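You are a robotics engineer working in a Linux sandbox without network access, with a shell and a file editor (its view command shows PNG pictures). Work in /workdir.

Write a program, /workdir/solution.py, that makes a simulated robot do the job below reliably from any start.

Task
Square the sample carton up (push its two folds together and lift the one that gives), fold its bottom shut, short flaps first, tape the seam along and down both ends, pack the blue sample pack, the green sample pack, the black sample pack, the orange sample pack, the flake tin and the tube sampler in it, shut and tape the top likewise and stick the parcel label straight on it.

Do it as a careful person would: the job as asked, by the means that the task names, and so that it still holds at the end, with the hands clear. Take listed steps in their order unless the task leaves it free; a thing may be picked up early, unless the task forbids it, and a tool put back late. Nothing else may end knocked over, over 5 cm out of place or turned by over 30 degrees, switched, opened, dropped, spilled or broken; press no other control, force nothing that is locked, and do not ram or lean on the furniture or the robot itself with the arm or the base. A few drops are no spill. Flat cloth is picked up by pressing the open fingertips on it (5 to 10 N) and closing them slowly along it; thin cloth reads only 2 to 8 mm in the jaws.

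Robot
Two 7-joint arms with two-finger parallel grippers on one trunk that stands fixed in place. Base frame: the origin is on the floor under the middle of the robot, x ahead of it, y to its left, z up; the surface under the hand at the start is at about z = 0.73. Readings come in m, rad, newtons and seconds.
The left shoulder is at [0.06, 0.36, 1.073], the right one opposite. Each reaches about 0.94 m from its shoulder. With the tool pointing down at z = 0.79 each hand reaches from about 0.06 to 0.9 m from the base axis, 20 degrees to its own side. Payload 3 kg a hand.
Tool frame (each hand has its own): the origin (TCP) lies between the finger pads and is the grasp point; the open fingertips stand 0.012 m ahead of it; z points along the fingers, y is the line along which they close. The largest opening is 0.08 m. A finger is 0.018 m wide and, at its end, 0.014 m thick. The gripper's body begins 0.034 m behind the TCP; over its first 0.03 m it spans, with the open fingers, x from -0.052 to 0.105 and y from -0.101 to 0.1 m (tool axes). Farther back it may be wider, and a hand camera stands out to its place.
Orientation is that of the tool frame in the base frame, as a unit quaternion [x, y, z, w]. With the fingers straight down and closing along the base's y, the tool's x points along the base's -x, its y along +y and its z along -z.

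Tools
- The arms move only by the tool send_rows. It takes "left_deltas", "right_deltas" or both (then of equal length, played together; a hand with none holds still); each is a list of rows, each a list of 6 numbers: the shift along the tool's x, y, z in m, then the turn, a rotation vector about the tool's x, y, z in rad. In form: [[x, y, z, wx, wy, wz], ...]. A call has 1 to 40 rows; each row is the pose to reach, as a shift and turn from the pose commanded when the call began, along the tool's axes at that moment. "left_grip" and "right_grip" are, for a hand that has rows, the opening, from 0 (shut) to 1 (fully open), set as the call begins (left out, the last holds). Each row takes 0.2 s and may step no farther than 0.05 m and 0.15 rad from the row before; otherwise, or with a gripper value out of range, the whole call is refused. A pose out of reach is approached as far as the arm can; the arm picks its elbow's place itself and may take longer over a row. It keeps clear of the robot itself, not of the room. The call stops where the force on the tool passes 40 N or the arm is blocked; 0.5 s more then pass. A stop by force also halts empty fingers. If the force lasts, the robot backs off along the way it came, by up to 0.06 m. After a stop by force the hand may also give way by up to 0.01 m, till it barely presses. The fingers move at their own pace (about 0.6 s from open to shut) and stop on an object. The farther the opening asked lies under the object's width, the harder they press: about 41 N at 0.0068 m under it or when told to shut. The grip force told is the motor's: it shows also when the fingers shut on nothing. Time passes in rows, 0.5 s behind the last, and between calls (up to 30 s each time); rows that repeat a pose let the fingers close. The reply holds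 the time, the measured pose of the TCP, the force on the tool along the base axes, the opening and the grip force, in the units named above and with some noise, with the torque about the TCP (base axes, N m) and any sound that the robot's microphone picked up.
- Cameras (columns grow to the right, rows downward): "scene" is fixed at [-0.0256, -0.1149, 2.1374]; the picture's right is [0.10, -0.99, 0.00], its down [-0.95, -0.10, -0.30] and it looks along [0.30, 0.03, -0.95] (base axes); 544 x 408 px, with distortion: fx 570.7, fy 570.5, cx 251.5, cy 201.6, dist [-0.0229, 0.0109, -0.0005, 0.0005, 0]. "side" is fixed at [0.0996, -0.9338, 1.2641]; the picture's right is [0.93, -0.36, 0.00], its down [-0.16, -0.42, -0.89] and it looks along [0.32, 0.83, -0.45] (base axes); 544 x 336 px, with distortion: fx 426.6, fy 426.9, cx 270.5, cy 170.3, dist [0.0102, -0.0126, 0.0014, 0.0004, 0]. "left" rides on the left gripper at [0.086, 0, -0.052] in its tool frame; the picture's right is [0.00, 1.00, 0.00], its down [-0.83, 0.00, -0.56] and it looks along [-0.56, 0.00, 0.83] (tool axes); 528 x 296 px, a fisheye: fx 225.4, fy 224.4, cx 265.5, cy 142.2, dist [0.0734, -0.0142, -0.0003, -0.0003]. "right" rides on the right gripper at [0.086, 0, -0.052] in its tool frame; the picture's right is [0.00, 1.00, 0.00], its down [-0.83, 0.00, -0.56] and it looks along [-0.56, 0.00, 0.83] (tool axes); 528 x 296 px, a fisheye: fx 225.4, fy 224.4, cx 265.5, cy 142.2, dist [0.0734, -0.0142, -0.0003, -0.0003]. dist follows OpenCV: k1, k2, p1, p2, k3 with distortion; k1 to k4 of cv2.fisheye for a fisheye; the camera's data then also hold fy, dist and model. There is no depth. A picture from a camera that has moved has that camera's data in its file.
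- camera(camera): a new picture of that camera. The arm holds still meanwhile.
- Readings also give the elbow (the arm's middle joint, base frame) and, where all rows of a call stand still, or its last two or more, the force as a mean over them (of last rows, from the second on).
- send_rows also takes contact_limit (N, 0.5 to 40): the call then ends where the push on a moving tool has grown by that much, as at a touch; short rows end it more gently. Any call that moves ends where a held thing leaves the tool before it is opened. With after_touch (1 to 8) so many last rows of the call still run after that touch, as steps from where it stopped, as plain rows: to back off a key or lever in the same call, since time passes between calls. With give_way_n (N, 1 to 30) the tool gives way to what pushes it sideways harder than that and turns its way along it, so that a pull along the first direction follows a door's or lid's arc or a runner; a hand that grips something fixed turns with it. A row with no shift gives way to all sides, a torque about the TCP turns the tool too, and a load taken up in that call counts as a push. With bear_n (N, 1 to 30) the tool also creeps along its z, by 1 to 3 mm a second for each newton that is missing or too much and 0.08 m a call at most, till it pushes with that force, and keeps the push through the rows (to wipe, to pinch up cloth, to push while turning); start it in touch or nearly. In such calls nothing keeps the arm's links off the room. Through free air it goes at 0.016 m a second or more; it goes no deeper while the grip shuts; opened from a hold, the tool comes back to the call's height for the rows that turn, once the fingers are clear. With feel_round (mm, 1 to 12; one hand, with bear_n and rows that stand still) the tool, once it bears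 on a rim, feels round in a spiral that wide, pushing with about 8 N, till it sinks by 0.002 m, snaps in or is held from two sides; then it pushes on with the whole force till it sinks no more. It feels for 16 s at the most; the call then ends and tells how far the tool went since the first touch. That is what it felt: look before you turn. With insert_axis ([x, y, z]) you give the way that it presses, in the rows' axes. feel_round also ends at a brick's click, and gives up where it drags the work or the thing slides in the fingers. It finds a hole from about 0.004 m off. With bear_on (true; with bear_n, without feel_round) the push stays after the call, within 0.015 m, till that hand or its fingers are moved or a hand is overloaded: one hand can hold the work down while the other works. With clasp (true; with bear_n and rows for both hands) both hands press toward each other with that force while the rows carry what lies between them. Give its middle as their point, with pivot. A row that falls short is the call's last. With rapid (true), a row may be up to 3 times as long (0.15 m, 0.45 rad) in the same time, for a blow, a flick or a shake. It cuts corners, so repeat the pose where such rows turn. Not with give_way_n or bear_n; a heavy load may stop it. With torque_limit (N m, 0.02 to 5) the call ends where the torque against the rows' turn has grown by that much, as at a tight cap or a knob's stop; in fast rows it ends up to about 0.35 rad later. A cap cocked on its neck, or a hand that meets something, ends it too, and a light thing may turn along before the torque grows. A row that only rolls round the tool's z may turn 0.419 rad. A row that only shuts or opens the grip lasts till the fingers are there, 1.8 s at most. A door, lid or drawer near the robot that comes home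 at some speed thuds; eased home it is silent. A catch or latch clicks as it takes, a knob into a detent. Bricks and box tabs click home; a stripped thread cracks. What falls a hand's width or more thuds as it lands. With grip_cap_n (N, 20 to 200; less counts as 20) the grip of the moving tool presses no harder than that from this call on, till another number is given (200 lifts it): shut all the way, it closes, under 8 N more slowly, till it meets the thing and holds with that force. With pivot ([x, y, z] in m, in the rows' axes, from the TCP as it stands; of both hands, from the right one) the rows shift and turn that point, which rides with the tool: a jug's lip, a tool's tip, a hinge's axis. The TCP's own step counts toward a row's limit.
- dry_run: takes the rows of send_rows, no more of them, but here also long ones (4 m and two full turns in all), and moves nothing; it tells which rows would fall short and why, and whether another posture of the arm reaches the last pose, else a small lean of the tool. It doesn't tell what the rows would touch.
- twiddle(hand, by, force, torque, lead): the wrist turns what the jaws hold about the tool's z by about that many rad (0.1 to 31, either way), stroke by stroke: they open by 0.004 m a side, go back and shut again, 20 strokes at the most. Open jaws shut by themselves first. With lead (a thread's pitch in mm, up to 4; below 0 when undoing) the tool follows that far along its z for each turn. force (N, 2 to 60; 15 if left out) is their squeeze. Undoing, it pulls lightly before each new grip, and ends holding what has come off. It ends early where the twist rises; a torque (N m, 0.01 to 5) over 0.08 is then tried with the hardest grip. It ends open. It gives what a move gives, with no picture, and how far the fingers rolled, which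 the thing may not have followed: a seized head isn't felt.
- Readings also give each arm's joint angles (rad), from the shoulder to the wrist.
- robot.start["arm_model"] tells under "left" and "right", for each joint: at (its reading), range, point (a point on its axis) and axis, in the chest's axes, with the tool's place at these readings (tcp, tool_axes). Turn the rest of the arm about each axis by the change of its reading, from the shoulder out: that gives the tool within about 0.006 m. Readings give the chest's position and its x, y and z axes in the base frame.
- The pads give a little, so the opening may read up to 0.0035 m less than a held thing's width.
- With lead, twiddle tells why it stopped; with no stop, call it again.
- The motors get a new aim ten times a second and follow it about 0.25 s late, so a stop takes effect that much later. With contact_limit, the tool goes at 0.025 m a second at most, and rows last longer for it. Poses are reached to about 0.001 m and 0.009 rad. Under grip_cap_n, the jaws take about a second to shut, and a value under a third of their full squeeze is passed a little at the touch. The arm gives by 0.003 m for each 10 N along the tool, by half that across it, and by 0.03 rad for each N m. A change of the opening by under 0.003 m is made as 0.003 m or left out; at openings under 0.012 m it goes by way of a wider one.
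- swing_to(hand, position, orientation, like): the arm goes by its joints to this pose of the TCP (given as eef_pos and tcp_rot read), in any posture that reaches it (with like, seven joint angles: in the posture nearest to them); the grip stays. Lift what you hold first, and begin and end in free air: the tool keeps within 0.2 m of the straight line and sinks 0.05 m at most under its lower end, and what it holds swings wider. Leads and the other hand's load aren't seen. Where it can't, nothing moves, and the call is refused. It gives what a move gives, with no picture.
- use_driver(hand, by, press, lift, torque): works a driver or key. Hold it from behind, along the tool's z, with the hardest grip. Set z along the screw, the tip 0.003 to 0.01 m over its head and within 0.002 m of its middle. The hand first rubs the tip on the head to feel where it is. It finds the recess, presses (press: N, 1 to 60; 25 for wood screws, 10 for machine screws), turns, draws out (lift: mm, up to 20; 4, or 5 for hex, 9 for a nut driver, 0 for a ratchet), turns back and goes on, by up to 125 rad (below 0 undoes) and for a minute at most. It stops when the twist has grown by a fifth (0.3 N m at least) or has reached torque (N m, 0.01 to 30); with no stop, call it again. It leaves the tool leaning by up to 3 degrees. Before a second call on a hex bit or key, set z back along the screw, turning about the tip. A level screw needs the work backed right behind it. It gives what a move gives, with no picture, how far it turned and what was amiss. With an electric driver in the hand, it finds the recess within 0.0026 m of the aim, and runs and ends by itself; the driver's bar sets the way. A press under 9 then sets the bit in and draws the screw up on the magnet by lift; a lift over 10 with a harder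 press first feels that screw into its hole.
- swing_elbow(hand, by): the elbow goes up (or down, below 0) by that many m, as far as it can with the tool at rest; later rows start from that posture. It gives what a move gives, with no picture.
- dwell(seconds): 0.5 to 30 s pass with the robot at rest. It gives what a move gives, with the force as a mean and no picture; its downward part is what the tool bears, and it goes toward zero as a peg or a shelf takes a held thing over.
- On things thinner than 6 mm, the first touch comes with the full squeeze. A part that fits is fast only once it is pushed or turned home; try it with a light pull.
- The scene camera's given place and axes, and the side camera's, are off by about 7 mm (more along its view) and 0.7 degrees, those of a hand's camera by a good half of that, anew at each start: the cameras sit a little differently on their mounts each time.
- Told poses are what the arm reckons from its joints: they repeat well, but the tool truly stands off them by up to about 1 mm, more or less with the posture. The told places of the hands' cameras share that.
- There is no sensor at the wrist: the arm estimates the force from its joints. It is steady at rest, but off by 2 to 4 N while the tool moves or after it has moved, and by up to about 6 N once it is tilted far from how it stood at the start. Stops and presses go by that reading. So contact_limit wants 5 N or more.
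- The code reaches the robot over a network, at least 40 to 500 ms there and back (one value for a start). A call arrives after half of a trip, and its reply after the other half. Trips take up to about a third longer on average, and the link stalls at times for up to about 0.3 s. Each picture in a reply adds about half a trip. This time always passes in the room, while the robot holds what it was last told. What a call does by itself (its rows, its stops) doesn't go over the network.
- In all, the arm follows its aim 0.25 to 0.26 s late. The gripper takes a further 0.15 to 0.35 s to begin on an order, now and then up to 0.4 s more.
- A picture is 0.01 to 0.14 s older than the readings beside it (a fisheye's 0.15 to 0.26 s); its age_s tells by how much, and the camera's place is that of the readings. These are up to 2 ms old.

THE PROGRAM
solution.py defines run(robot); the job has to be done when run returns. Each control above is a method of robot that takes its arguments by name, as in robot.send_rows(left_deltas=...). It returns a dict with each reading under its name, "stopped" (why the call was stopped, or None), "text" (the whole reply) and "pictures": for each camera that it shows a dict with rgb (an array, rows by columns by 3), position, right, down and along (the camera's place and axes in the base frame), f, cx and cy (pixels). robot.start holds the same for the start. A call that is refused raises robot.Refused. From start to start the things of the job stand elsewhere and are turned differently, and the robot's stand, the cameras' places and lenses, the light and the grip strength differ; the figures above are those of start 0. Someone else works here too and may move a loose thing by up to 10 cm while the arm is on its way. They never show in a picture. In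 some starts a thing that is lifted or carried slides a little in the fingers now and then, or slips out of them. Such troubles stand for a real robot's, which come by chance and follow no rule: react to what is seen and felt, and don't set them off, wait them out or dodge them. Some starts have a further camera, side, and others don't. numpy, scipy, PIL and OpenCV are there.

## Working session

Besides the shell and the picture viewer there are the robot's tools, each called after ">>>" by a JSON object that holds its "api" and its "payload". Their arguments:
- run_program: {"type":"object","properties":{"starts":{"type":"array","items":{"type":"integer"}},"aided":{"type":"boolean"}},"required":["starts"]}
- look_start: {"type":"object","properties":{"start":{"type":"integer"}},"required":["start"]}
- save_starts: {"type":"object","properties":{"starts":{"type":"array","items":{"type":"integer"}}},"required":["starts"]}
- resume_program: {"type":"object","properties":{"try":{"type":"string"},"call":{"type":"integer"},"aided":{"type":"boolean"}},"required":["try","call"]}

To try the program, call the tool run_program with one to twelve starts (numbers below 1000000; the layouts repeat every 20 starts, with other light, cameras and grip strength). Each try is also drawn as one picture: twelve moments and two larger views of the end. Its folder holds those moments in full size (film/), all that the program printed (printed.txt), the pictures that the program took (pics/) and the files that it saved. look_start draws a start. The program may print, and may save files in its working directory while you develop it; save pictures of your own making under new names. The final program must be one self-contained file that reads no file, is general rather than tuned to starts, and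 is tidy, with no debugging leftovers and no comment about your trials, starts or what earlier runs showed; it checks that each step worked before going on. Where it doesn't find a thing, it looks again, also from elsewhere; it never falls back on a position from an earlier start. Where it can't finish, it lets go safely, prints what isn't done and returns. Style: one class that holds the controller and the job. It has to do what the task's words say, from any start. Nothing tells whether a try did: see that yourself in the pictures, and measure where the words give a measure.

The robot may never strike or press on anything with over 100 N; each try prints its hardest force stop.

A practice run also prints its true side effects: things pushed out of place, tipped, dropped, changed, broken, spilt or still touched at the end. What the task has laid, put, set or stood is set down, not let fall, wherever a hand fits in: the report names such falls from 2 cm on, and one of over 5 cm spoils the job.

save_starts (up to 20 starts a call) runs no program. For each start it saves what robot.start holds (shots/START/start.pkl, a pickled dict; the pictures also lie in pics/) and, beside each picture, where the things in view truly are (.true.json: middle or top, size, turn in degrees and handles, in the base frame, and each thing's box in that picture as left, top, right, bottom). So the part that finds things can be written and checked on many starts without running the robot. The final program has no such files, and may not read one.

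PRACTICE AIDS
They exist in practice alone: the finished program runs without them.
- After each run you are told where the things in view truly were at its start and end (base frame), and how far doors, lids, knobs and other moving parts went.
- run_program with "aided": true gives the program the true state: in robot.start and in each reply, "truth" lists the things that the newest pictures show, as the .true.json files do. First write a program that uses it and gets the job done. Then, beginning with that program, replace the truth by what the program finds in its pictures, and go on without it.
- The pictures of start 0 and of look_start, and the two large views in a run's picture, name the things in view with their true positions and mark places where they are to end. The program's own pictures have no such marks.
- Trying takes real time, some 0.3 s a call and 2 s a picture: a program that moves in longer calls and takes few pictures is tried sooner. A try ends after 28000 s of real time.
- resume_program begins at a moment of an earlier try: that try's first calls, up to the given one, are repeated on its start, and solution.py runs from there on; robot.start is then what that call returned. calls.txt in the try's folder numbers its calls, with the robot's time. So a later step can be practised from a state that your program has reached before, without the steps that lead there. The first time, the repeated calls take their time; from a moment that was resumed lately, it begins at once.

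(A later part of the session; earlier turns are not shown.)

```bash
cd /workdir; ls; wc -l src/*; ls runs | tail -20; cat dev/build.py; cat dev/sum.sh
```

```text
__pycache__
dev
pics
runs
shots
solution.py
src
start0
v
  223 src/p0_head.py
  243 src/p0b_ways.py
  250 src/p1_move.py
  178 src/p2_see.py
  111 src/p3_find.py
  260 src/p4_job.py
  167 src/p4b_tape.py
  145 src/p4c_pack.py
   58 src/p6_run.py
 1635 total
070_start6
071_start6
072_start6
073_start6
074_start2
074_start4
074_start9
075_start4
076_start1
076_start10
076_start11
076_start14
076_start16
076_start17
076_start19
076_start2
076_start4
076_start5
076_start7
076_start8
#!/usr/bin/env python3
# build.py [-r TRY CALL] step step ...   (no steps: final program)
import sys,os,base64,py_compile
a=sys.argv[1:]; state=None
if a and a[0]=='-r':
    state=base64.b64encode(open('/workdir/runs/%s/state%03d.pkl'%(a[1],int(a[2])),'rb').read()).decode(); a=a[3:]
a=['job;'+'\n'+open(x[1:]).read() if x[0]=='@' else x for x in a]
src=''.join(open('/workdir/src/'+f).read() for f in sorted(os.listdir('/workdir/src')) if f.endswith('.py'))
src+=open('/workdir/dev/harness.py').read()+'\n\nMAXFAIL = '+os.environ.get('MF','3')+'\nSTEPS = %r\nSTATE = %r\n'%([s if '(' in s or s.startswith('job') else s+'()' for s in a],state)
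open('/workdir/solution.py','w').write(src); py_compile.compile('/workdir/solution.py',doraise=True)
#!/bin/bash
n=${1:-$(ls /workdir/runs | tail -1 | cut -d_ -f1)}
for d in /workdir/runs/${n}_*; do echo "## $(basename $d) $(grep '^==== end' $d/log.txt | tail -1 | cut -c9-70) $(stat -c %y $d/log.txt | cut -c12-16)"; grep "TROUBLE\|NOT WORKED\|FAILED\|REFUSED" $d/log.txt | grep -v "^FAILED SystemExit" | sed 's/ (the readings.*//; s/; the commanded.*//' | cut -c1-150; done
```

```bash
cd /workdir; cat src/p0_head* src/p0b* src/p1_move*
```

```text
"""Set up, pack, tape and label the sample carton with two arms and their hand cameras."""
from contextlib import suppress
from functools import partial
from itertools import pairwise, product
from operator import itemgetter

import cv2
import numpy as np
from scipy.spatial.transform import Rotation

X, Y, Z = np.eye(3)
HANDS = ('left', 'right')
OUTWARD = {'left': Y, 'right': -Y}
OTHER = {'left': 'right', 'right': 'left'}

# Sizes of the things of the job, in metres.
TABLE = 0.73
CLEAR = 1.08
LENGTH, WIDTH, WALL, FLAP, CARD = 0.23, 0.16, 0.101, 0.08, 0.0033
BOARD = (0.33, 0.22, 0.011)
FEEDER = 0.075
LABEL = (0.114, 0.076)
PACK = (0.103, 0.056, 0.023)

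# The tape gun as it lies, from the middle of its handle (x forward, y toward its roll), and that point's height.
DISC, ROLLER, GRIP = np.array([[0.1305, 0.026, 0], [0.234, -0.033, 0], [0.044, 0, -0.002]])
GUN_LEVEL = 0.759
SEAT = (GRIP, np.diag([-1.0, 1, -1]))

# Heights over the table: the rim of the carton standing on its flaps and on its bottom, and where it is clasped.
HIGH_RIM, LOW_RIM, CLASP = 0.1815, 0.104, 0.121
BITE = 0.012

# What is known of the carton: x, y, its turn and its corner's angle; once it stands, also its upper flaps' angles and its rim's height.
CORNER, LONG, SHORT, RIM = 3, slice(4, 8, 2), slice(5, 8, 2), 8

# Ways to slide the flat carton, the shortest first; where the fingers go at its folds, and its outline.
SLIDES = sorted(product(np.r_[-0.01:0.02:0.005, 0.02:0.09:0.02], np.arange(-6, 7) * 0.015, range(-30, 31, 10)),
                key=lambda slide: np.linalg.norm(np.multiply(slide, (1, 1, 0.002))))
FINGER_ROOM = np.r_[np.linspace((-0.137, -0.045, 0), (-0.137, 0.045, 0), 9), np.linspace((0.298, -0.016, 0), (0.298, 0.016, 0), 4)]
FLAT_ROOM = np.array([*FINGER_ROOM, *product(np.linspace(-0.112, 0.262, 20), np.linspace(-0.13, 0.13, 9), [0])])

# Ways to lean on the carton: the turn from the seam, the lean and the camera's side.
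FAR_END_HOLDS = [(180, 12, 1), (180, 12, -1), (180, 0, 1), (180, 0, -1), (180, 25, -1)]
NEAR_END_HOLDS = list(product((90, 45), (25,), (1, -1)))
TOP_HOLD = [(0.085, height, 15) for height in (0.08, 0.015, CARD - 0.003)]
FLAP_HOLD = [(0.13, height, 20) for height in (0.1, 0.05, -0.01)]
CLOSED_FLAPS_LEFT = [(0.05, 0.05, 30), (0.1, 0.14, 30)]
FOLDS = list(product((1, -1), (1, -1), HANDS))
LEGS = ('far end', 'seam', 'near end', 'cut')
LABEL_ROLLS, LABEL_ASIDE = (0, 15, 30), 0.04
PINCHES = list(product(HANDS[::-1], (0, 25, -25), (1, -1), (180, 0)))

# Colours as log(red / green), log(blue / green) and log(green), taken from those of the table top.
CARD_HUE, WHITE_HUE = (0.32, -0.19), (0.16, 0.06)
PAINTS = {'table': (0, 0, -0.1), 'card': (0.35, -0.17, 0), 'white': (0.18, 0.09, 0.55), 'blue': (-0.13, 0.56, -0.3),
          'green': (-0.36, -0.1, 0), 'black': (0.18, 0.14, -0.75), 'orange': (0.75, -0.55, 0), 'wine': (0.88, 0.14, -0.5)}

# The goods: name, size, the paint that marks each besides white, the least share of its top in this paint, and how far it is squeezed.
GOODS = (*((f'{paint} sample pack', PACK, paint, 0.25, 0.0035) for paint in ('blue', 'green', 'black', 'orange')),
         ('flake tin', (0.08, 0.056, 0.024), 'white', 0.7, 0.0035), ('tube sampler', (0.106, 0.045, 0.033), 'wine', 0.12, 0.002))

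# Tool frame: the fingertips' lead over the TCP, the hand camera's place and line of sight.
TIP = 0.012
EYE, SIGHT = np.array([0.086, 0.0, -0.052]), np.array([-0.56, 0.0, 0.828])

# Balls that fill the held gun and the hand (place in the tool frame, radius) and the forearm (back from the wrist, inward, radius).
HAND_BALLS = np.array([[-0.08, 0.026, 0, 0.06], [-0.175, -0.02, 0, 0.04], [0.08, 0, 0, 0.025]]
                      + [[0, y, -0.057, 0.023] for y in np.linspace(-0.08, 0.08, 7)]
                      + [[0, y, -0.085, 0.028] for y in np.linspace(-0.072, 0.072, 5)]
                      + [[-0.033, 0, -0.066, 0.022], [0.092, 0, -0.069, 0.022], [0, 0, -0.14, 0.048], [0, 0, -0.19, 0.05],
                         [0, 0, -0.24, 0.052]])
ARM_BALLS = np.array([[0, 0, 0.062], [0, 0.075, 0.052], [0.07, 0.085, 0.05], [0.13, 0.06, 0.055], [0.2, 0.02, 0.085],
                      [0.28, 0, 0.085]])
LADEN = np.r_[HAND_BALLS[:, 3], ARM_BALLS[:, 2], 0.07, 0.095]
BARE = np.r_[-1, -1, -1, LADEN[3:]]
BOWS = np.array([0 * Z, Z, -X, X, Y, -Y, Z - X, Z + X, -1.5 * X]) * 0.15
SEEDS = np.array([[0, 0.2, 0, 2.2, twist, 1, roll] for twist in (-1.5, 0, 1.5) for roll in (-2.6, -0.8, 1)])


def vec(*values):
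    return np.array(values, float)


def unit(v):
    return v / np.linalg.norm(v, axis=-1, keepdims=True)


def heading(degrees):
    return vec(np.cos(np.radians(degrees)), np.sin(np.radians(degrees)), 0)


def bearing(v):
    return np.degrees(np.arctan2(v[1], v[0]))


def wrap(angle, period=360):
    return (angle + period / 2) % period - period / 2


def spin(axis, degrees):
    return Rotation.from_rotvec(unit(axis) * np.radians(degrees)).as_matrix()


def rotvec(matrix):
    return Rotation.from_matrix(matrix).as_rotvec()


def frame(z, x):
    """Axes with the given z, and x as near to the given one as can be."""
    z = unit(z)
    x = unit(x - z * (x @ z))
    return np.column_stack([x, np.cross(z, x), z])


def lean(toward, degrees, camera):
    """A tool that points down, its wrist leaning to one side, its camera on the given side."""
    angle = np.radians(degrees)
    return frame(-Z * np.cos(angle) - toward * np.sin(angle), camera)


def at_tips(point, axes):
    return point - axes[:, 2] * TIP, axes


def shifted(pose, shift):
    return pose[0] + shift, pose[1]


def carried(pose, pivot, turn, shift):
    """A pose that is turned about a point and then shifted."""
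    return pivot + shift + turn @ (pose[0] - pivot), turn @ pose[1]


def filled(plan, step, turn):
    """A plan with so many poses put in between that no hand steps or turns by more than given."""
    rows = {hand: [] for hand in plan}
    for starts, ends in pairwise(zip(*plan.values())):
        legs = [(end[0] - start[0], rotvec(end[1] @ start[1].T)) for start, end in zip(starts, ends)]
        count = 1 + int(max(max(np.linalg.norm(shift) / step, np.linalg.norm(twist) / turn) for shift, twist in legs))
        for hand, start, (shift, twist) in zip(plan, starts, legs):
            rows[hand] += [carried(start, start[0], Rotation.from_rotvec(twist * part).as_matrix(), shift * part)
                           for part in np.arange(1, count + 1) / count]
    return rows


def portion(plan, first, last=None):
    return {hand: way[first:last] for hand, way in plan.items()}


def viewpoint(target, azimuth, tilt, distance):
    """A hand whose camera looks at the target from one side; at a tilt of -34 it looks straight down."""
    axes = lean(heading(azimuth), tilt, heading(azimuth))
    return target - axes @ (SIGHT * distance + EYE), axes


def block(middle, axes, size):
    """A box as five rows: its middle, its three axes and its half sizes."""
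    return np.array([middle, *axes, np.asarray(size) / 2])


def level_block(x, y, yaw, foot, size):
    along = heading(yaw)
    return block(vec(x, y, foot + size[2] / 2), (along, np.cross(Z, along), Z), size)


def carton_blocks(middle, along, across, up, corner, upper, lower):
    """The walls and flaps of the carton. Flap angles go round from the long side at -across."""
    slant = along * np.cos(np.radians(corner)) + across * np.sin(np.radians(corner))
    square = across * np.cos(np.radians(corner)) - along * np.sin(np.radians(corner))
    sides = ((along, -across, -slant * WIDTH, LENGTH), (slant, -square, along * LENGTH, WIDTH),
             (along, across, slant * WIDTH, LENGTH), (slant, square, -along * LENGTH, WIDTH))
    blocks = []
    for (run, out, offset, length), *angles in zip(sides, upper, lower):
        centre = middle + offset / 2
        blocks.append(block(centre + out * CARD / 2, (run, out, up), (length + CARD, CARD, WALL)))
        hinge = WALL / 2 - (CARD if length == WIDTH else 0)
        for end, angle in zip((up, -up), np.radians(angles)):
            reach = end * np.cos(angle) - out * np.sin(angle)
            face = out * np.cos(angle) + end * np.sin(angle)
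            blocks.append(block(centre + end * hinge + reach * FLAP / 2 + face * CARD / 2,
                                (run, face, reach), (length - CARD, CARD, FLAP)))
    return np.array(blocks)


def carton_shape(x, y, yaw, corner, *standing):
    """The carton lying on its long wall, whose middle is at x, y, or standing there."""
    along, across, angle = heading(yaw), heading(yaw + 90), np.radians(corner)
    if standing:
        *flaps, rim = standing
        return carton_blocks(vec(x, y, TABLE + rim - WALL / 2), along, across, Z, corner, flaps, [90 * (rim < WALL + FLAP / 2)] * 4)
    middle = vec(x, y, TABLE + CARD) + (along * np.cos(angle) + Z * np.sin(angle)) * WIDTH / 2
    return carton_blocks(middle, along, Z, across, corner, [0] * 4, [0] * 4)


def flat_blocks(foot, size):
    """The shape of a box of this size that lies at x, y with some turn."""
    return lambda x, y, yaw: level_block(x, y, yaw, foot, size)[None]


def gun_blocks(x, y, yaw):
    """The red parts of the tape gun as it lies: its handle, and the disc at x, y on its roll."""
    handle = vec(x, y, 0) - spin(Z, yaw) @ (DISC - (0.007, 0, 0))
    return np.array([level_block(*handle[:2], yaw, GUN_LEVEL - 0.013, (0.1265, 0.0217, 0.026))]
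                    + [level_block(x, y, turn, GUN_LEVEL + 0.021, (0.07, 0.0139, 0.002)) for turn in np.arange(8) * 22.5])


def leaflet_blocks(x, y, yaw, depth=0.002):
    """The leaflet, which leans back from its foot at x, y, and so much of the room behind it."""
    up = Z * np.cos(np.radians(27)) + heading(yaw) * np.sin(np.radians(27))
    back = np.cross(heading(yaw + 90), up)
    return block(vec(x, y, TABLE) + up * 0.1485 + back * depth / 2, (heading(yaw + 90), back, up), (0.42, depth, 0.297))[None]


def meets(eye, rays, blocks):
    """Which of the rays from the eye meet any of the blocks."""
    start = np.einsum('bij,bj->bi', blocks[:, 1:4], eye - blocks[:, 0])
    step = np.einsum('bij,nj->nbi', blocks[:, 1:4], rays) + 1e-12
    one, other = (-blocks[:, 4] - start) / step, (blocks[:, 4] - start) / step
    enter, leave = np.minimum(one, other).max(2), np.maximum(one, other).min(2)
    return ((enter < leave) & (leave > 0)).any(1)


def slid(lying, ahead, aside, turn):
    """The flat carton when its middle is shifted along its own axes, and it is turned about that."""
    shift = spin(Z, lying[2]) @ (WIDTH / 2 + ahead, aside, 0) - heading(lying[2] + turn) * WIDTH / 2
    return lying + (*shift[:2], turn, 0)


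def squaring_plan(lying, pusher, tilt):
    """One hand stands at the fold that stays. The other pushes the fold that gives, and lifts it on its arc.

    Both lean a little at first, to push on the layers of card that make the carton open. Later the steep wall
    slides along the body of the hand that stands, which moves the carton on. In the last two poses
    that hand takes over on the upper wall, leaning away from the other arm.
    """
    root, along = vec(*lying[:2], TABLE), heading(lying[2])
    across, stop = np.cross(Z, along), -LENGTH / 2 - 0.013
    steps = [(LENGTH / 2 + WIDTH + 0.0145, height, 0, height, 1) for height in (0.12, 0.025, 0)]
    for angle in (2, 10, 20, 30, 40, 50, 60, 70, 80, 86, 93):
        sine, cosine = np.sin(np.radians(angle)), np.cos(np.radians(angle))
        hinge = stop + max(0.008, 0.052 + (CARD - 0.061 * cosine) / sine)
        press = np.interp(angle, (2, 30, 50, 65, 93), (0.008, 0.002, 0.002, 0.005, 0.003))
        height = WIDTH * (sine - 0.035) - np.interp(angle, (86, 93), (0, 0.032))
        steps.append((hinge + LENGTH + WIDTH * cosine + 0.009 + CARD * sine - press, height, press, 0, np.interp(angle, (20, 45), (1, 0))))
    pushing = [at_tips(root + along * ahead + Z * (height + 0.0055), spin(across, -11 * part) @ lean(across, tilt * part, along))
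               for ahead, height, _, _, part in steps]
    standing = [at_tips(root + along * (stop + press) + Z * (lift + 0.0025), lean(-along, 5 * part, -along))
                for _, _, press, lift, part in steps]
    apart = spin(along, 15 * round(along[0]) * OUTWARD[pusher][1])
    top = at_tips(root + along * (steps[-1][0] - 0.125) + Z * (WIDTH + 2 * CARD + 0.003), apart @ lean(-along, 15, -along))
    return {pusher: pushing + [pushing[-1], shifted(pushing[-1], Z * 0.12 + along * 0.06)],
            OTHER[pusher]: standing + [top, shifted(top, -along * 0.09 - Z * 0.045)]}


def beside(rim, out, points, aside=0):
    """A hand at one side of the carton: its tips' distance from the middle, their height over the rim, its lean."""
    return [at_tips(rim + out * reach + Z * height, spin(out, aside) @ lean(out, tilt, out)) for reach, height, tilt in points]


def astride(rim, out, points, apart=0):
    """Both hands at facing sides. Where one is behind the other, they lean apart by up to so many degrees."""
    return {hand: beside(rim, out * side, points, -apart * out[0]) for hand, side in zip(HANDS, (1, -1))}


def either_way(rim, out, points, apart=0):
    return [astride(rim, out * side, points, apart) for side in (1, -1)]


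def spreading(half):
    """Points that bend a flap outward from within."""
    steps = ((-0.025, 0.11), (-0.025, 0.062), (0.01, 0.055), (0.035, 0.04), (0.05, 0.02), (0.055, 0), (0.05, -0.01))
    return [(half + reach, height, 20) for reach, height in steps]


def closing(half, outside, tilt):
    """Points that push a flap upright from outside and then fold it flat."""
    points = [(half + outside, 0.12, 5)] + [(half + reach, np.interp(reach, (0.035, 0.06, 0.088), (0.062, 0.05, 0.03)), 5)
                                            for reach in np.minimum(outside, (0.088, 0.06, 0.035))]
    for angle, radius in ((0, 0.061), (15, 0.06), (30, 0.06), (45, 0.053), (60, 0.045), (75, 0.045), (94, 0.045)):
        sine, cosine = np.sin(np.radians(angle)), np.cos(np.radians(angle))
        points.append((half - radius * sine + 0.013 * cosine, 0.004 + radius * cosine + 0.006 * sine, np.clip(angle, 5, tilt)))
    return points


def long_flap_stages(rim, along, across, end, side, holder):
    """One hand, open, comes down on both short flaps while the other still keeps its own down by the hinge.

    That holder is tilted, to bear on the stack with the tin and spare the tube. The other hand then shuts the long
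    flap that faces it, and the holder the one on its own side.
    Each stage is a hand, its way, its opening, the length of its steps and the force with which it then bears.
    """
    axes = spin(across, 8.5) @ lean(across * side, 15, across * side)
    along, across, helper = along * end, across * side, OTHER[holder]
    closers = [beside(rim, out, closing(WIDTH / 2, 0.088, 30)) for out in (across, -across)]
    hold = [at_tips(rim + along * ahead + across * 0.036 + Z * height, axes)
            for ahead, height in ((0.03, 0.11), (0.014, 0.068), (0.01, 0.03), (0.002, -0.008))]
< truncated lines 298-457 >
...LOW_RIM, across, spreading(WIDTH / 2)[1::5])


def packing_stages(foot, along):
    yield either_way(foot + Z * LOW_RIM, along, spreading(LENGTH / 2)[1::5])
    yield either_way(foot + Z * LOW_RIM, np.cross(Z, along), FLAP_HOLD[2:])
    for index in (0, 1):
        yield [{'left': packing_way(foot, along, index)[::3]}]


class Packer:
    """The controller of the two arms, and the job that they do."""

    def __init__(self, robot):
        self.robot = robot
        self.troubles = (RuntimeError, robot.Refused)
        self.reading = dict(robot.start)
        self.aim = {hand: self.pose(hand) for hand in HANDS}
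        chest, axes = np.array(robot.start['chest position']), np.array(robot.start['chest axes'])
        self.arms = {hand: dict(at=np.array(model['at']), range=np.array(model['range']),
                                point=chest + model['point'] @ axes, axis=unit(model['axis'] @ axes),
                                tcp=chest + model['tcp'] @ axes, tool=(model['tool_axes'] @ axes).T)
                     for hand, model in robot.start['arm_model'].items() if hand in HANDS}
        self.mount = {hand: np.zeros(6) for hand in HANDS}
        self.table_hue = {}
        self.things = {'table': level_block(0.6, 0, 0, TABLE - 0.1, (2, 3, 0.1))[None],
                       'stand': level_block(0, 0, 0, TABLE, (0.35, 1, 0.025))[None]}
        self.places, self.goods, self.held = {}, {}, {}
        self.carton = self.former = self.station = self.views = self.wrist_roll = None
        self.seat, self.untaped, self.sounds = SEAT, set(LEGS), ''

    # ------------------------------------------------------------------ readings

    def pose(self, hand):
        return vec(*self.reading[hand + '_eef_pos']), Rotation.from_quat(self.reading[hand + '_tcp_rot']).as_matrix()

    def force(self, hand):
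        return vec(*self.reading[hand + '_ft_force'])

    def opening(self, hand):
        return self.reading[hand + '_opening']

    def joints(self, hand):
        return vec(*self.reading[hand + '_joint angles'])

    def call(self, control, **arguments):
        reply = getattr(self.robot, control)(**arguments)
        self.reading.update(reply)
        self.sounds += reply.get('text', '').partition('heard:')[2].partition('\n')[0]
        return reply

    # ------------------------------------------------------------------ planning

    def forward(self, hand, postures):
        """For each posture: the tool's place and axes, and a point on each joint's axis with that axis."""
        arm = self.arms[hand]
        turn, shift, points, lines = np.tile(np.eye(3), (len(postures), 1, 1)), np.zeros((len(postures), 3)), [], []
        for point, axis, angle in zip(arm['point'], arm['axis'], (postures - arm['at']).T[..., None, None]):
            cross = np.cross(np.eye(3), axis)
            points.append(turn @ point + shift)
            lines.append(turn @ axis)
            turn = turn @ (np.eye(3) + np.sin(angle) * cross + (1 - np.cos(angle)) * (cross @ cross))
            shift = points[-1] - turn @ point
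        return turn @ arm['tcp'] + shift, turn @ arm['tool'], np.stack(points, 1), np.stack(lines, 1)

    def solve(self, hand, places, axes, postures, lift):
        """Postures near the given ones that reach the poses, with the elbow lifted or not, and their room to the joints' ends."""
        low, high = self.arms[hand]['range'].T
        for remaining in range(30 if lift else 9, 0, -1):
            at, turned, points, lines = self.forward(hand, postures)
            miss = np.c_[places - at, 0.15 * np.cross(turned, axes, axis=1).sum(2)]
            slopes = np.concatenate([np.cross(lines, at[:, None] - points), 0.3 * lines], 2)
            ease = -0.3 * ((2 * postures - low - high) / (high - low)) ** (7 if lift else 21)
            ease[:, :3] += lift * np.cross(lines[:, :3], points[:, 3:4] - points[:, :3])[..., 2]
            ease *= remaining > 3
            rest = miss[..., None] - slopes.transpose(0, 2, 1) @ ease[..., None]
            change = ease + (slopes @ np.linalg.solve(slopes.transpose(0, 2, 1) @ slopes + 1e-4 * np.eye(6), rest))[..., 0]
            change *= np.minimum(1, 0.4 / (np.abs(change).max(1, keepdims=True) + 1e-9))
            postures = np.clip(postures + change, low, high)
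        reached = (np.linalg.norm(miss, axis=1) < 0.002) & ((turned * axes).sum((1, 2)) > 2.9)
        return postures, np.where(reached, np.minimum(postures - low, high - postures).min(1), -1)

    def balls(self, hand, postures):
        """Middles of the balls that fill the hand and the arm; the last is the elbow."""
        at, turned, points, lines = self.forward(hand, postures)
        forearm = lines[:, 4] * np.sign(((points[:, 4] - points[:, 3]) * lines[:, 4]).sum(1, keepdims=True))
        links = [points[:, 5] - forearm * back - lines[:, 5] * inward * OUTWARD[hand][1] for back, inward, _ in ARM_BALLS]
        links += [points[:, 2] * 0.6 + points[:, 1] * 0.4, points[:, 3]]
        return np.concatenate([at[:, None] + HAND_BALLS[:, :3] @ turned.transpose(0, 2, 1), np.stack(links, 1)], 1)

    def radii(self, hand):
        return LADEN if self.held.get(hand) == 'gun' else BARE

    def clearance(self, points):
        """How far each point is from the nearest of the things that stand around."""
        blocks = np.concatenate(list(self.things.values()))
        beyond = np.abs(np.einsum('bij,...bj->...bi', blocks[:, 1:4], points[..., None, :] - blocks[:, 0])) - blocks[:, 4]
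        return np.linalg.norm(np.maximum(beyond, 0), axis=-1).min(-1)

    def rate(self, hand, ways, seeds=SEEDS):
        """For each way of a hand: how much room it leaves, the posture to begin in, and the track of the balls."""
        postures, room, firsts, tracks = np.tile(seeds, (len(ways), 1)), np.inf, None, []
        for poses in zip(*ways):
            places, axes = (np.repeat(part, len(seeds), 0) for part in zip(*poses))
            postures, slack = self.solve(hand, places, axes, postures, seeds is SEEDS and not tracks)
            firsts = postures if firsts is None else firsts
            tracks.append(self.balls(hand, postures))
            gap = (self.clearance(tracks[-1]) - self.radii(hand)).min(1)
            room = np.minimum.reduce([room + 0 * gap, np.where(slack < 0.02, -2, slack / 0.3), gap / 0.03 + 0.3,
                                      (tracks[-1][:, -1, 2] - 1.05) / 0.1, (postures[:, 3] - 0.65) / 0.3])
        effort = np.abs(firsts - self.joints(hand)).sum(1)
        best = (np.minimum(room, 1) - 0.01 * effort).reshape(len(ways), -1).argmax(1) + np.arange(len(ways)) * len(seeds)
        return np.minimum(room[best], 1), firsts[best], np.array(tracks)[:, best]

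    def rate_plans(self, plans, from_here=False, alone=False):
        """The room that each plan, a way for one hand or both, leaves to joints' ends, things and the other arm."""
        rooms, postures = [], {}
        tracks = {hand: self.balls(hand, self.joints(hand)[None])[None] for hand in HANDS}
        for hand in plans[0]:
            seeds = self.joints(hand)[None] if from_here else SEEDS
            room, postures[hand], tracks[hand] = self.rate(hand, [plan[hand] for plan in plans], seeds)
            rooms.append(room)
        if not alone or len(postures) == 2:
            for left, right in zip(*np.broadcast_arrays(tracks['left'], tracks['right'])):
                gaps = np.linalg.norm(left[:, :, None] - right[:, None], axis=3) - self.radii('right') - self.radii('left')[:, None]
                rooms.append(gaps.min((1, 2)) / 0.03 + 0.5)
        return np.min(rooms, 0), postures

    def rank(self, build, variants, alone=True, enough=0.8, least=-0.5):
        """The few variants whose plans leave most room; of those that leave enough, the first ones."""
        variants = list(variants)
        if not variants:
            raise RuntimeError('there is no room')
        plans, room = [build(*variant) for variant in variants], np.full(len(variants), -2.0)
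        for batch in np.array_split(np.arange(len(plans)), 1 + len(plans) // 32):
            for hands in {frozenset(plans[index]) for index in batch}:
                alike = [index for index in batch if set(plans[index]) == hands]
                room[alike] = self.rate_plans([plans[index] for index in alike], alone=alone)[0]
            if room.max() >= enough:
                break
        order = np.argsort(0.1 * np.linspace(0, 1, len(room)) - np.minimum(room, enough))[:4]
        self.note('rank', variants[order[0]], room[order])
        if room[order[0]] < least:
            raise RuntimeError('it is out of reach')
        return [variants[index] for index in order if room[index] >= min(0.4, room[order[0]])]

    # ------------------------------------------------------------------ moving

    def move(self, plan, grip=None, step=0.045, turn=0.14, rest=0, **options):
        """Take one hand or both through their poses. Tells whether a touch ended it."""
        rows = filled({hand: [self.aim[hand], *way] + [way[-1]] * rest for hand, way in plan.items()}, step, turn)
        grips = grip if isinstance(grip, dict) else dict.fromkeys(plan, grip)
        options.update({hand + '_grip': float(width / 0.08) for hand, width in grips.items() if width is not None})
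        for first in range(0, len(rows[next(iter(plan))]), 40):
            for hand, way in portion(rows, first, first + 40).items():
                place, axes = self.aim[hand]
                options[hand + '_deltas'] = [np.r_[(p - place) @ axes, rotvec(axes.T @ a)].tolist() for p, a in way]
            reply = self.call('send_rows', **options)
            stopped, short, missed = reply['stopped'] or '', 'out of reach' in reply['text'], 0
            for hand, way in portion(rows, first, first + 40).items():
                self.aim[hand] = self.pose(hand) if short or stopped or 'bear_n' in options else way[-1]
                missed = max(missed, np.linalg.norm(self.aim[hand][0] - way[-1][0]))
            if 'contact_limit' in options and 'the force on the tool' in stopped:
                return True
            self.held = {hand: thing for hand, thing in self.held.items() if f'({hand} hand): the held thing left' not in reply['text']}
            if stopped or short and missed > 0.01:
                raise RuntimeError(stopped or 'a pose was out of reach')
        return False

    def shift(self, hand, by, **options):
        return self.move({hand: [shifted(self.aim[hand], by)]}, **options)

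    def squeeze(self, hand, width):
        self.move({hand: [self.aim[hand]]}, grip=width, rest=5)
        return self.opening(hand)

    def release(self, hand, width):
        self.held.pop(hand, None)
        self.squeeze(hand, width)

    def bear(self, hand, force, within=0.022):
        """Press down with this force, on what must lie so near, and go on doing so."""
        start, axes = self.aim[hand]
        self.move({hand: [(start, axes)]}, rest=11, bear_n=force, bear_on=True, insert_axis=(-axes[2]).tolist())
        if np.linalg.norm(self.aim[hand][0] - start) > within:
            raise RuntimeError('the carton was not under the hand')

    def swing(self, hand, way):
        """Go by the joints to a place over the start of a way, in a posture from which all of it can be done."""
        high = vec(*way[0][0][:2], max(way[0][0][2], CLEAR))
        plans = [{hand: [(high + aside, way[0][1]), *way]} for aside in (OUTWARD[hand] * 0.1, *BOWS / 2)]
        rooms, postures = self.rate_plans(plans)
        self.rise(hand)
        for pick in np.argsort(-np.minimum(rooms, 0.3), kind='stable')[:6]:
            place, axes = plans[pick][hand][0]
            with suppress(self.robot.Refused):
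                self.call('swing_to', hand=hand, position=place.tolist(), like=postures[hand][pick].tolist(),
                          orientation=Rotation.from_matrix(axes).as_quat().tolist())
                self.aim[hand] = self.pose(hand)
                return
        raise RuntimeError('the arm found no way')

    def lift_elbows(self, hands):
        """Elbows drift aside as the arms move; the plans count on their being up."""
        for hand in hands:
            now, (place, axes) = self.joints(hand)[None], self.pose(hand)
            best = self.solve(hand, place[None], axes[None], now, True)[0]
            if abs(best - now)[0, 2] > 0.25:
                self.note('elbow', now, best)
                self.call('swing_elbow', hand=hand, by=0.004 + float(np.ptp(self.balls(hand, np.r_[now, best])[:, -1, 2])))
                self.note('elbow', self.joints(hand))

    def glide(self, plan, grip=None):
        """Go to where a plan begins, straight or in a bow, if all of it can be done from there."""
        self.lift_elbows(plan)
        straight = filled({hand: [self.aim[hand], way[0]] for hand, way in plan.items()}, 0.04, 0.13)
        routes = [{hand: [shifted(pose, bow * np.sin(np.pi * (index + 1) / len(way))) for index, pose in enumerate(way)]
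                   for hand, way in straight.items()} for bow in BOWS]
        rest = filled(plan, 0.2, 0.5)
        rooms = self.rate_plans([{hand: route[hand][::-2][::-1] + rest[hand] for hand in plan} for route in routes], True)[0]
        good = rooms >= min(0.4, self.rate_plans([plan], alone=True)[0][0] - 0.1)
        if good.any():
            self.move(routes[good.argmax()], grip)
            self.lift_elbows(plan)
            self.aim.update({hand: self.pose(hand) for hand in plan})
        return good.any()

    def rise(self, hand):
        place, axes = self.aim[hand]
        if place[2] < CLEAR - 0.02:
            self.glide({hand: [(vec(*place[:2], CLEAR), axes)]})

    def park(self, hand):
        home = {hand: [(vec(0.42, 0, 1.1) + OUTWARD[hand] * 0.5, frame(-Z, -X))]}
        if np.linalg.norm(self.aim[hand][0] - home[hand][0][0]) > 0.02:
            self.rise(hand)
            if not self.glide(home):
                self.swing(hand, home[hand])
                self.move(home)

    def approach(self, plan, grip=None, holding=()):
        """Bring the hands through free air to where a plan begins. Hands that are holding stay."""
        if not self.glide(plan, grip):
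            idle = [hand for hand in HANDS if hand not in plan and hand not in holding]
            for hand in idle + list(plan)[1:]:
                self.park(hand)
            if not (idle and self.glide(plan, grip)):
                for hand, way in plan.items():
                    self.swing(hand, way)
                self.move(portion(plan, 0, 1), grip)

    def begin(self, build, variants, grip=None, holding=()):
        """Bring the hands to the start of the best variant of a plan, rather one that needs no swing. Gives that plan."""
        plans = [build(*variant) for variant in self.rank(build, variants, alone=not holding)]
        for plan in plans:
            if self.glide(plan, grip):
                return plan
        self.approach(plans[0], grip, holding)
        return plans[0]
```

```bash
cd /workdir; sed -n 55,243p src/p0b_ways.py
```

```text
    points = [(half + outside, 0.12, 5)] + [(half + reach, np.interp(reach, (0.035, 0.06, 0.088), (0.062, 0.05, 0.03)), 5)
                                            for reach in np.minimum(outside, (0.088, 0.06, 0.035))]
    for angle, radius in ((0, 0.061), (15, 0.06), (30, 0.06), (45, 0.053), (60, 0.045), (75, 0.045), (94, 0.045)):
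        sine, cosine = np.sin(np.radians(angle)), np.cos(np.radians(angle))
        points.append((half - radius * sine + 0.013 * cosine, 0.004 + radius * cosine + 0.006 * sine, np.clip(angle, 5, tilt)))
    return points


def long_flap_stages(rim, along, across, end, side, holder):
    """One hand, open, comes down on both short flaps while the other still keeps its own down by the hinge.

    That holder is tilted, to bear on the stack with the tin and spare the tube. The other hand then shuts the long
    flap that faces it, and the holder the one on its own side.
    Each stage is a hand, its way, its opening, the length of its steps and the force with which it then bears.
    """
    axes = spin(across, 8.5) @ lean(across * side, 15, across * side)
    along, across, helper = along * end, across * side, OTHER[holder]
    closers = [beside(rim, out, closing(WIDTH / 2, 0.088, 30)) for out in (across, -across)]
    hold = [at_tips(rim + along * ahead + across * 0.036 + Z * height, axes)
            for ahead, height in ((0.03, 0.11), (0.014, 0.068), (0.01, 0.03), (0.002, -0.008))]
    return [(helper, beside(rim - across * 0.02, -along, [(0.085, 0.014, 35), (0.098, 0.009, 40), (0.098, 0.005, 40)]), 0.048, 0.006, 0),
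            (holder, beside(rim, along, [(0.095, 0.06, 15), (0.11, 0.12, 0)]) + hold[:2], 0.08, 0.04, 0),
            (holder, hold[2:], 0.08, 0.008, 20),
            (helper, beside(rim, -along, [(0.13, 0.07, 40), (0.19, 0.12, 20)])
             + beside(rim, unit(-along - across), [(0.22, 0.12, 10)]) + closers[1][:2], 0.048, 0.04, 0),
            (helper, closers[1][2:], 0.048, 0.008, 18),
            (holder, [shifted(hold[-1], across * 0.04 + Z * 0.09)] + closers[0][:2], 0.048, 0.03, 0),
            (holder, closers[0][2:], 0.048, 0.008, 0)]


def folding_plan(rim, along, across, end, side, holder):
    """The chief poses of both hands from the short top flaps to the long ones."""
    plan = astride(rim, along * end * OUTWARD[holder][1], [(0.074, 0, 15)])
    poses = {hand: way[0] for hand, way in plan.items()}
    for hand, way, _, step, _ in long_flap_stages(rim, along, across, end, side, holder):
        for poses[hand] in way[-1:] if step < 0.02 else way[-3::2]:
            plan = {each: plan[each] + [pose] for each, pose in poses.items()}
    return plan


def pressing(point, toward, tilt, camera):
    """A hand that comes down to press on a point, leaning to one side, with its camera on that side (1) or not (-1)."""
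    return [at_tips(point + Z * height, lean(toward, tilt, toward * camera)) for height in (0.1, 0.008)]


def gun_grip(place, seat=SEAT):
    """The hand on the tape gun that lies with its disc at x, y and some turn."""
    turn = spin(Z, place[2])
    return vec(*place[:2], GUN_LEVEL) + turn @ (seat[0] - DISC), turn @ seat[1]


def stroke(rim, along, points, seat=SEAT):
    """The right hand with the tape gun: the roller's place along the seam, its height over the rim, the gun's pitch."""
    way = []
    for ahead, height, pitch in points:
        gun = spin(np.cross(Z, along), pitch) @ np.column_stack([along, Z, np.cross(along, Z)])
        way.append((rim + along * ahead + Z * height + gun @ (seat[0] - ROLLER), gun @ seat[1]))
    return way


def rolling(*contacts):
    """Points of a stroke at which the roller presses on the carton. The wrist gives mostly across the gun."""
    points = []
    for ahead, height, normal, pitch, force in contacts:
        out, soft = heading(normal)[:2], heading(80 - pitch)[:2]
        points.append((*vec(ahead, height) + out * (0.0125 - 0.00025 * force) - soft * (soft @ out) * 0.00115 * force, pitch))
    return points


END = LENGTH / 2 + CARD
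FAR_END = [(0.15, 0.1, 85), (0.145, -0.058, 90)] + rolling(
    (END, -0.058, 0, 90, 7), (END, -0.004, 0, 89, 7), (END - 0.001, 0, 30, 87, 7), (END - 0.003, 0.002, 60, 85, 9),
    (END - 0.005, CARD, 90, 82, 11), (0.075, CARD, 90, 72, 12))
SEAM = rolling((0.02, CARD, 90, 55, 11), (-0.09, CARD, 90, 42, 9))
NEAR_END = (rolling((0.005 - END, CARD, 90, 40, 8), (0.003 - END, 0.002, 120, 38, 3)) + [(-0.134, 0.003, 37), (-0.137, -0.008, 36)]
            + rolling((-END, -0.008, 180, 36, 6), (-END, -0.06, 180, 40, 7)))
CUT = rolling(*((-END, -0.06, 180, pitch, 6) for pitch in (47, 50, 53, 56)))


def far_end_plan(rim, along, turn, tilt, camera):
    return {'left': pressing(rim - along * 0.075, spin(Z, turn) @ along, tilt, camera)[1:] * 3,
            'right': stroke(rim, along, FAR_END[1::3])}


def near_end_plan(rim, along, turn, tilt, camera):
    point = rim + along * 0.07 + np.cross(Z, along) * 0.035
    return {'left': pressing(point, spin(Z, turn) @ along, tilt, camera)[1:] * 3,
            'right': stroke(rim, along, [SEAM[-1], NEAR_END[-1], CUT[1]])}


def clasp_pose(point, out, up, tilt):
    """A hand whose open fingertips stand on the wall that faces out, leaning about their edge toward up."""
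    axes = frame(-out * np.cos(np.radians(tilt)) - up * np.sin(np.radians(tilt)), -up)
    edge = 0.009 * np.sign(tilt)
    return point + up * edge - axes @ vec(-edge, 0, TIP), axes


def turn_over_plan(foot, out):
    """Both hands clasp the carton between its long walls, the left at out, and roll it over."""
    steps = [(0, CLASP, 0.025), (0, CLASP, 0.008), (0, CLASP, 0)]
    for angle in range(0, 181, 15):
        cosine, sine = np.cos(np.radians(angle)), np.sin(np.radians(angle))
        lowest = max(CLASP * cosine, (CLASP - WALL - FLAP) * cosine) + END * sine
        steps.append((angle, max(lowest + 0.02, 0.19 * min(angle, 180 - angle, 60) / 60), 0))
    steps += [(180, WALL + FLAP + CARD - CLASP, gap) for gap in (0, 0.025)]
    return {hand: [clasp_pose(foot + Z * height + out * (WIDTH / 2 + CARD + gap) * side, out * side, spin(out, angle) @ Z,
                              np.interp(angle, (30, 150), (10, -13)))
                   for angle, height, gap in steps] for hand, side in zip(HANDS, (1, -1))}


def stand_up_plan(lying, foot, along, hand, slant, camera, flip):
    """A hand pinches the lying carton by its upper bottom flap, tips it upright and sets it down at foot."""
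    run = heading(lying[2])
    axis, corner = np.cross(Z, run), np.radians(lying[3])
    middle = vec(*lying[:2], TABLE + CARD) + (run * np.cos(corner) + Z * np.sin(corner)) * WIDTH / 2
    tip = 2 * middle - vec(*lying[:2], TABLE + CARD / 2) - axis * (WALL / 2 + FLAP)
    pinch = (tip + axis * 0.013, frame(spin(Z, slant) @ axis, run * camera))
    yaw = wrap(bearing(along) - lying[2] + flip)
    way = [shifted(pinch, -axis * 0.035 + Z * 0.1), shifted(pinch, -axis * 0.035), pinch]
    for tipped, height, part in ((0, 0.11, 0), (30, 0.17, 0), (60, 0.19, 0.2), (90, 0.18, 0.5), (90, 0.16, 1), (90, 0.1315, 1)):
        place = middle + (foot - middle) * part
        way.append(carried(pinch, middle, spin(Z, yaw * part) @ spin(run, -tipped), vec(*place[:2], TABLE + height) - middle))
    return {hand: way}


def gripping(point, camera, heights):
    """A hand over one of the goods, its camera raised so far that it clears the carton's wall later."""
    return [at_tips(point + Z * height, lean(-camera, 20, camera)) for height in heights]


def packing_way(foot, along, index):
    """A hand lowers one of the goods on its stack, leaning so that it clears that end of the carton.

    The two stacks grow by turns. Over the second the hand leans less, to clear the first.
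    """
    (_, width, height), second = GOODS[index][1], index % 2
    out, camera, level = along * (1 - 2 * second), np.cross(Z, along), 2 * CARD + PACK[2] * (index // 2)
    tilt = spin(np.cross(out, Z), 20 if second else 24)
    edge = foot + camera * 0.004 + out * ((0.039 if second else 0.045) - width / 2) + Z * (level + 0.002)
    pose = carried(gripping(edge + out * width / 2, camera, [height - BITE])[0], edge, tilt, 0)
    return [shifted(pose, -out * aside + Z * lift) for aside, lift in ((0.018, 0.22 - level), (0.012, 0.06), (0.005, 0.02), (0, 0))]


def label_pinch(place, roll):
    """The right hand slips a finger under the label's free end and lifts that end; shut, it then peels the label off."""
    forward = heading(place[2])
    end = vec(*place[:2], TABLE + FEEDER) - forward * LABEL[0] / 2
    axes = lean(-forward, 35, np.cross(Z, forward)) @ spin(Y, roll)
    steps = ((-0.02, 0.08), (0.002, 0.0265), (0.0224, -0.0025), (0.027, 0.018), (0.028, 0.04), (0.03, 0.07), (0.03, 0.17))
    return {'right': [at_tips(end + forward * ahead + Z * height, axes) for ahead, height in steps]}


def label_arc(spot, along, roll):
    """The right hand sets the hanging label's far end down and swings the rest about it, till it lies with its middle at the spot."""
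    axes = lean(-along, 20, np.cross(Z, along)) @ spin(Y, roll)
    end = spot + along * LABEL[0] / 2 + (Z * 0.94 - along * 0.34) * 0.02
    steps = ((76, 0.1), (76, 0.02), (76, -0.002), (62, -0.001), (48, -0.001), (34, -0.001), (20, -0.001), (8, -0.001), (0, -0.002))
    return {'right': [at_tips(end + spin(np.cross(Z, along), angle) @ along * -0.076 + Z * lift, axes) for angle, lift in steps]}


def station_stages(lying, foot, along):
    """What is done where the carton is folded and taped: stage by stage, the plans of which one must be within reach."""
    across, rims = np.cross(Z, along), (foot + Z * LOW_RIM, foot + Z * HIGH_RIM)
    yield [{'right': stroke(rims[0], along, [FAR_END[1], FAR_END[-1], NEAR_END[-1], CUT[1]])}]
    for rim in rims:
        yield [far_end_plan(rim, along, *hold) for hold in FAR_END_HOLDS]
        yield [near_end_plan(rim, along, *hold) for hold in NEAR_END_HOLDS]
    yield [folding_plan(rims[0], along, across, *fold) for fold in FOLDS]
    yield either_way(rims[1], across, closing(WIDTH / 2, 0.088, 30)[1::3], 10)
    for rim, outside, points in zip(rims, (0.088, 0.028), (FLAP_HOLD[2:], spreading(WIDTH / 2)[1::5])):
        yield either_way(rim, across, points)
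        yield either_way(rim, along, closing(LENGTH / 2, outside, 15)[1::3])
    yield [stand_up_plan(lying, foot, along, *pinch) for pinch in PINCHES if pinch[0] == 'right']


def turning_stages(foot, along):
    across = np.cross(Z, along)
    yield [{hand: way[::3] for hand, way in turn_over_plan(foot, across).items()}]
    yield either_way(foot + Z * HIGH_RIM, along, TOP_HOLD)
    yield either_way(foot + Z * LOW_RIM, across, spreading(WIDTH / 2)[1::5])


def packing_stages(foot, along):
    yield either_way(foot + Z * LOW_RIM, along, spreading(LENGTH / 2)[1::5])
    yield either_way(foot + Z * LOW_RIM, np.cross(Z, along), FLAP_HOLD[2:])
    for index in (0, 1):
        yield [{'left': packing_way(foot, along, index)[::3]}]
```

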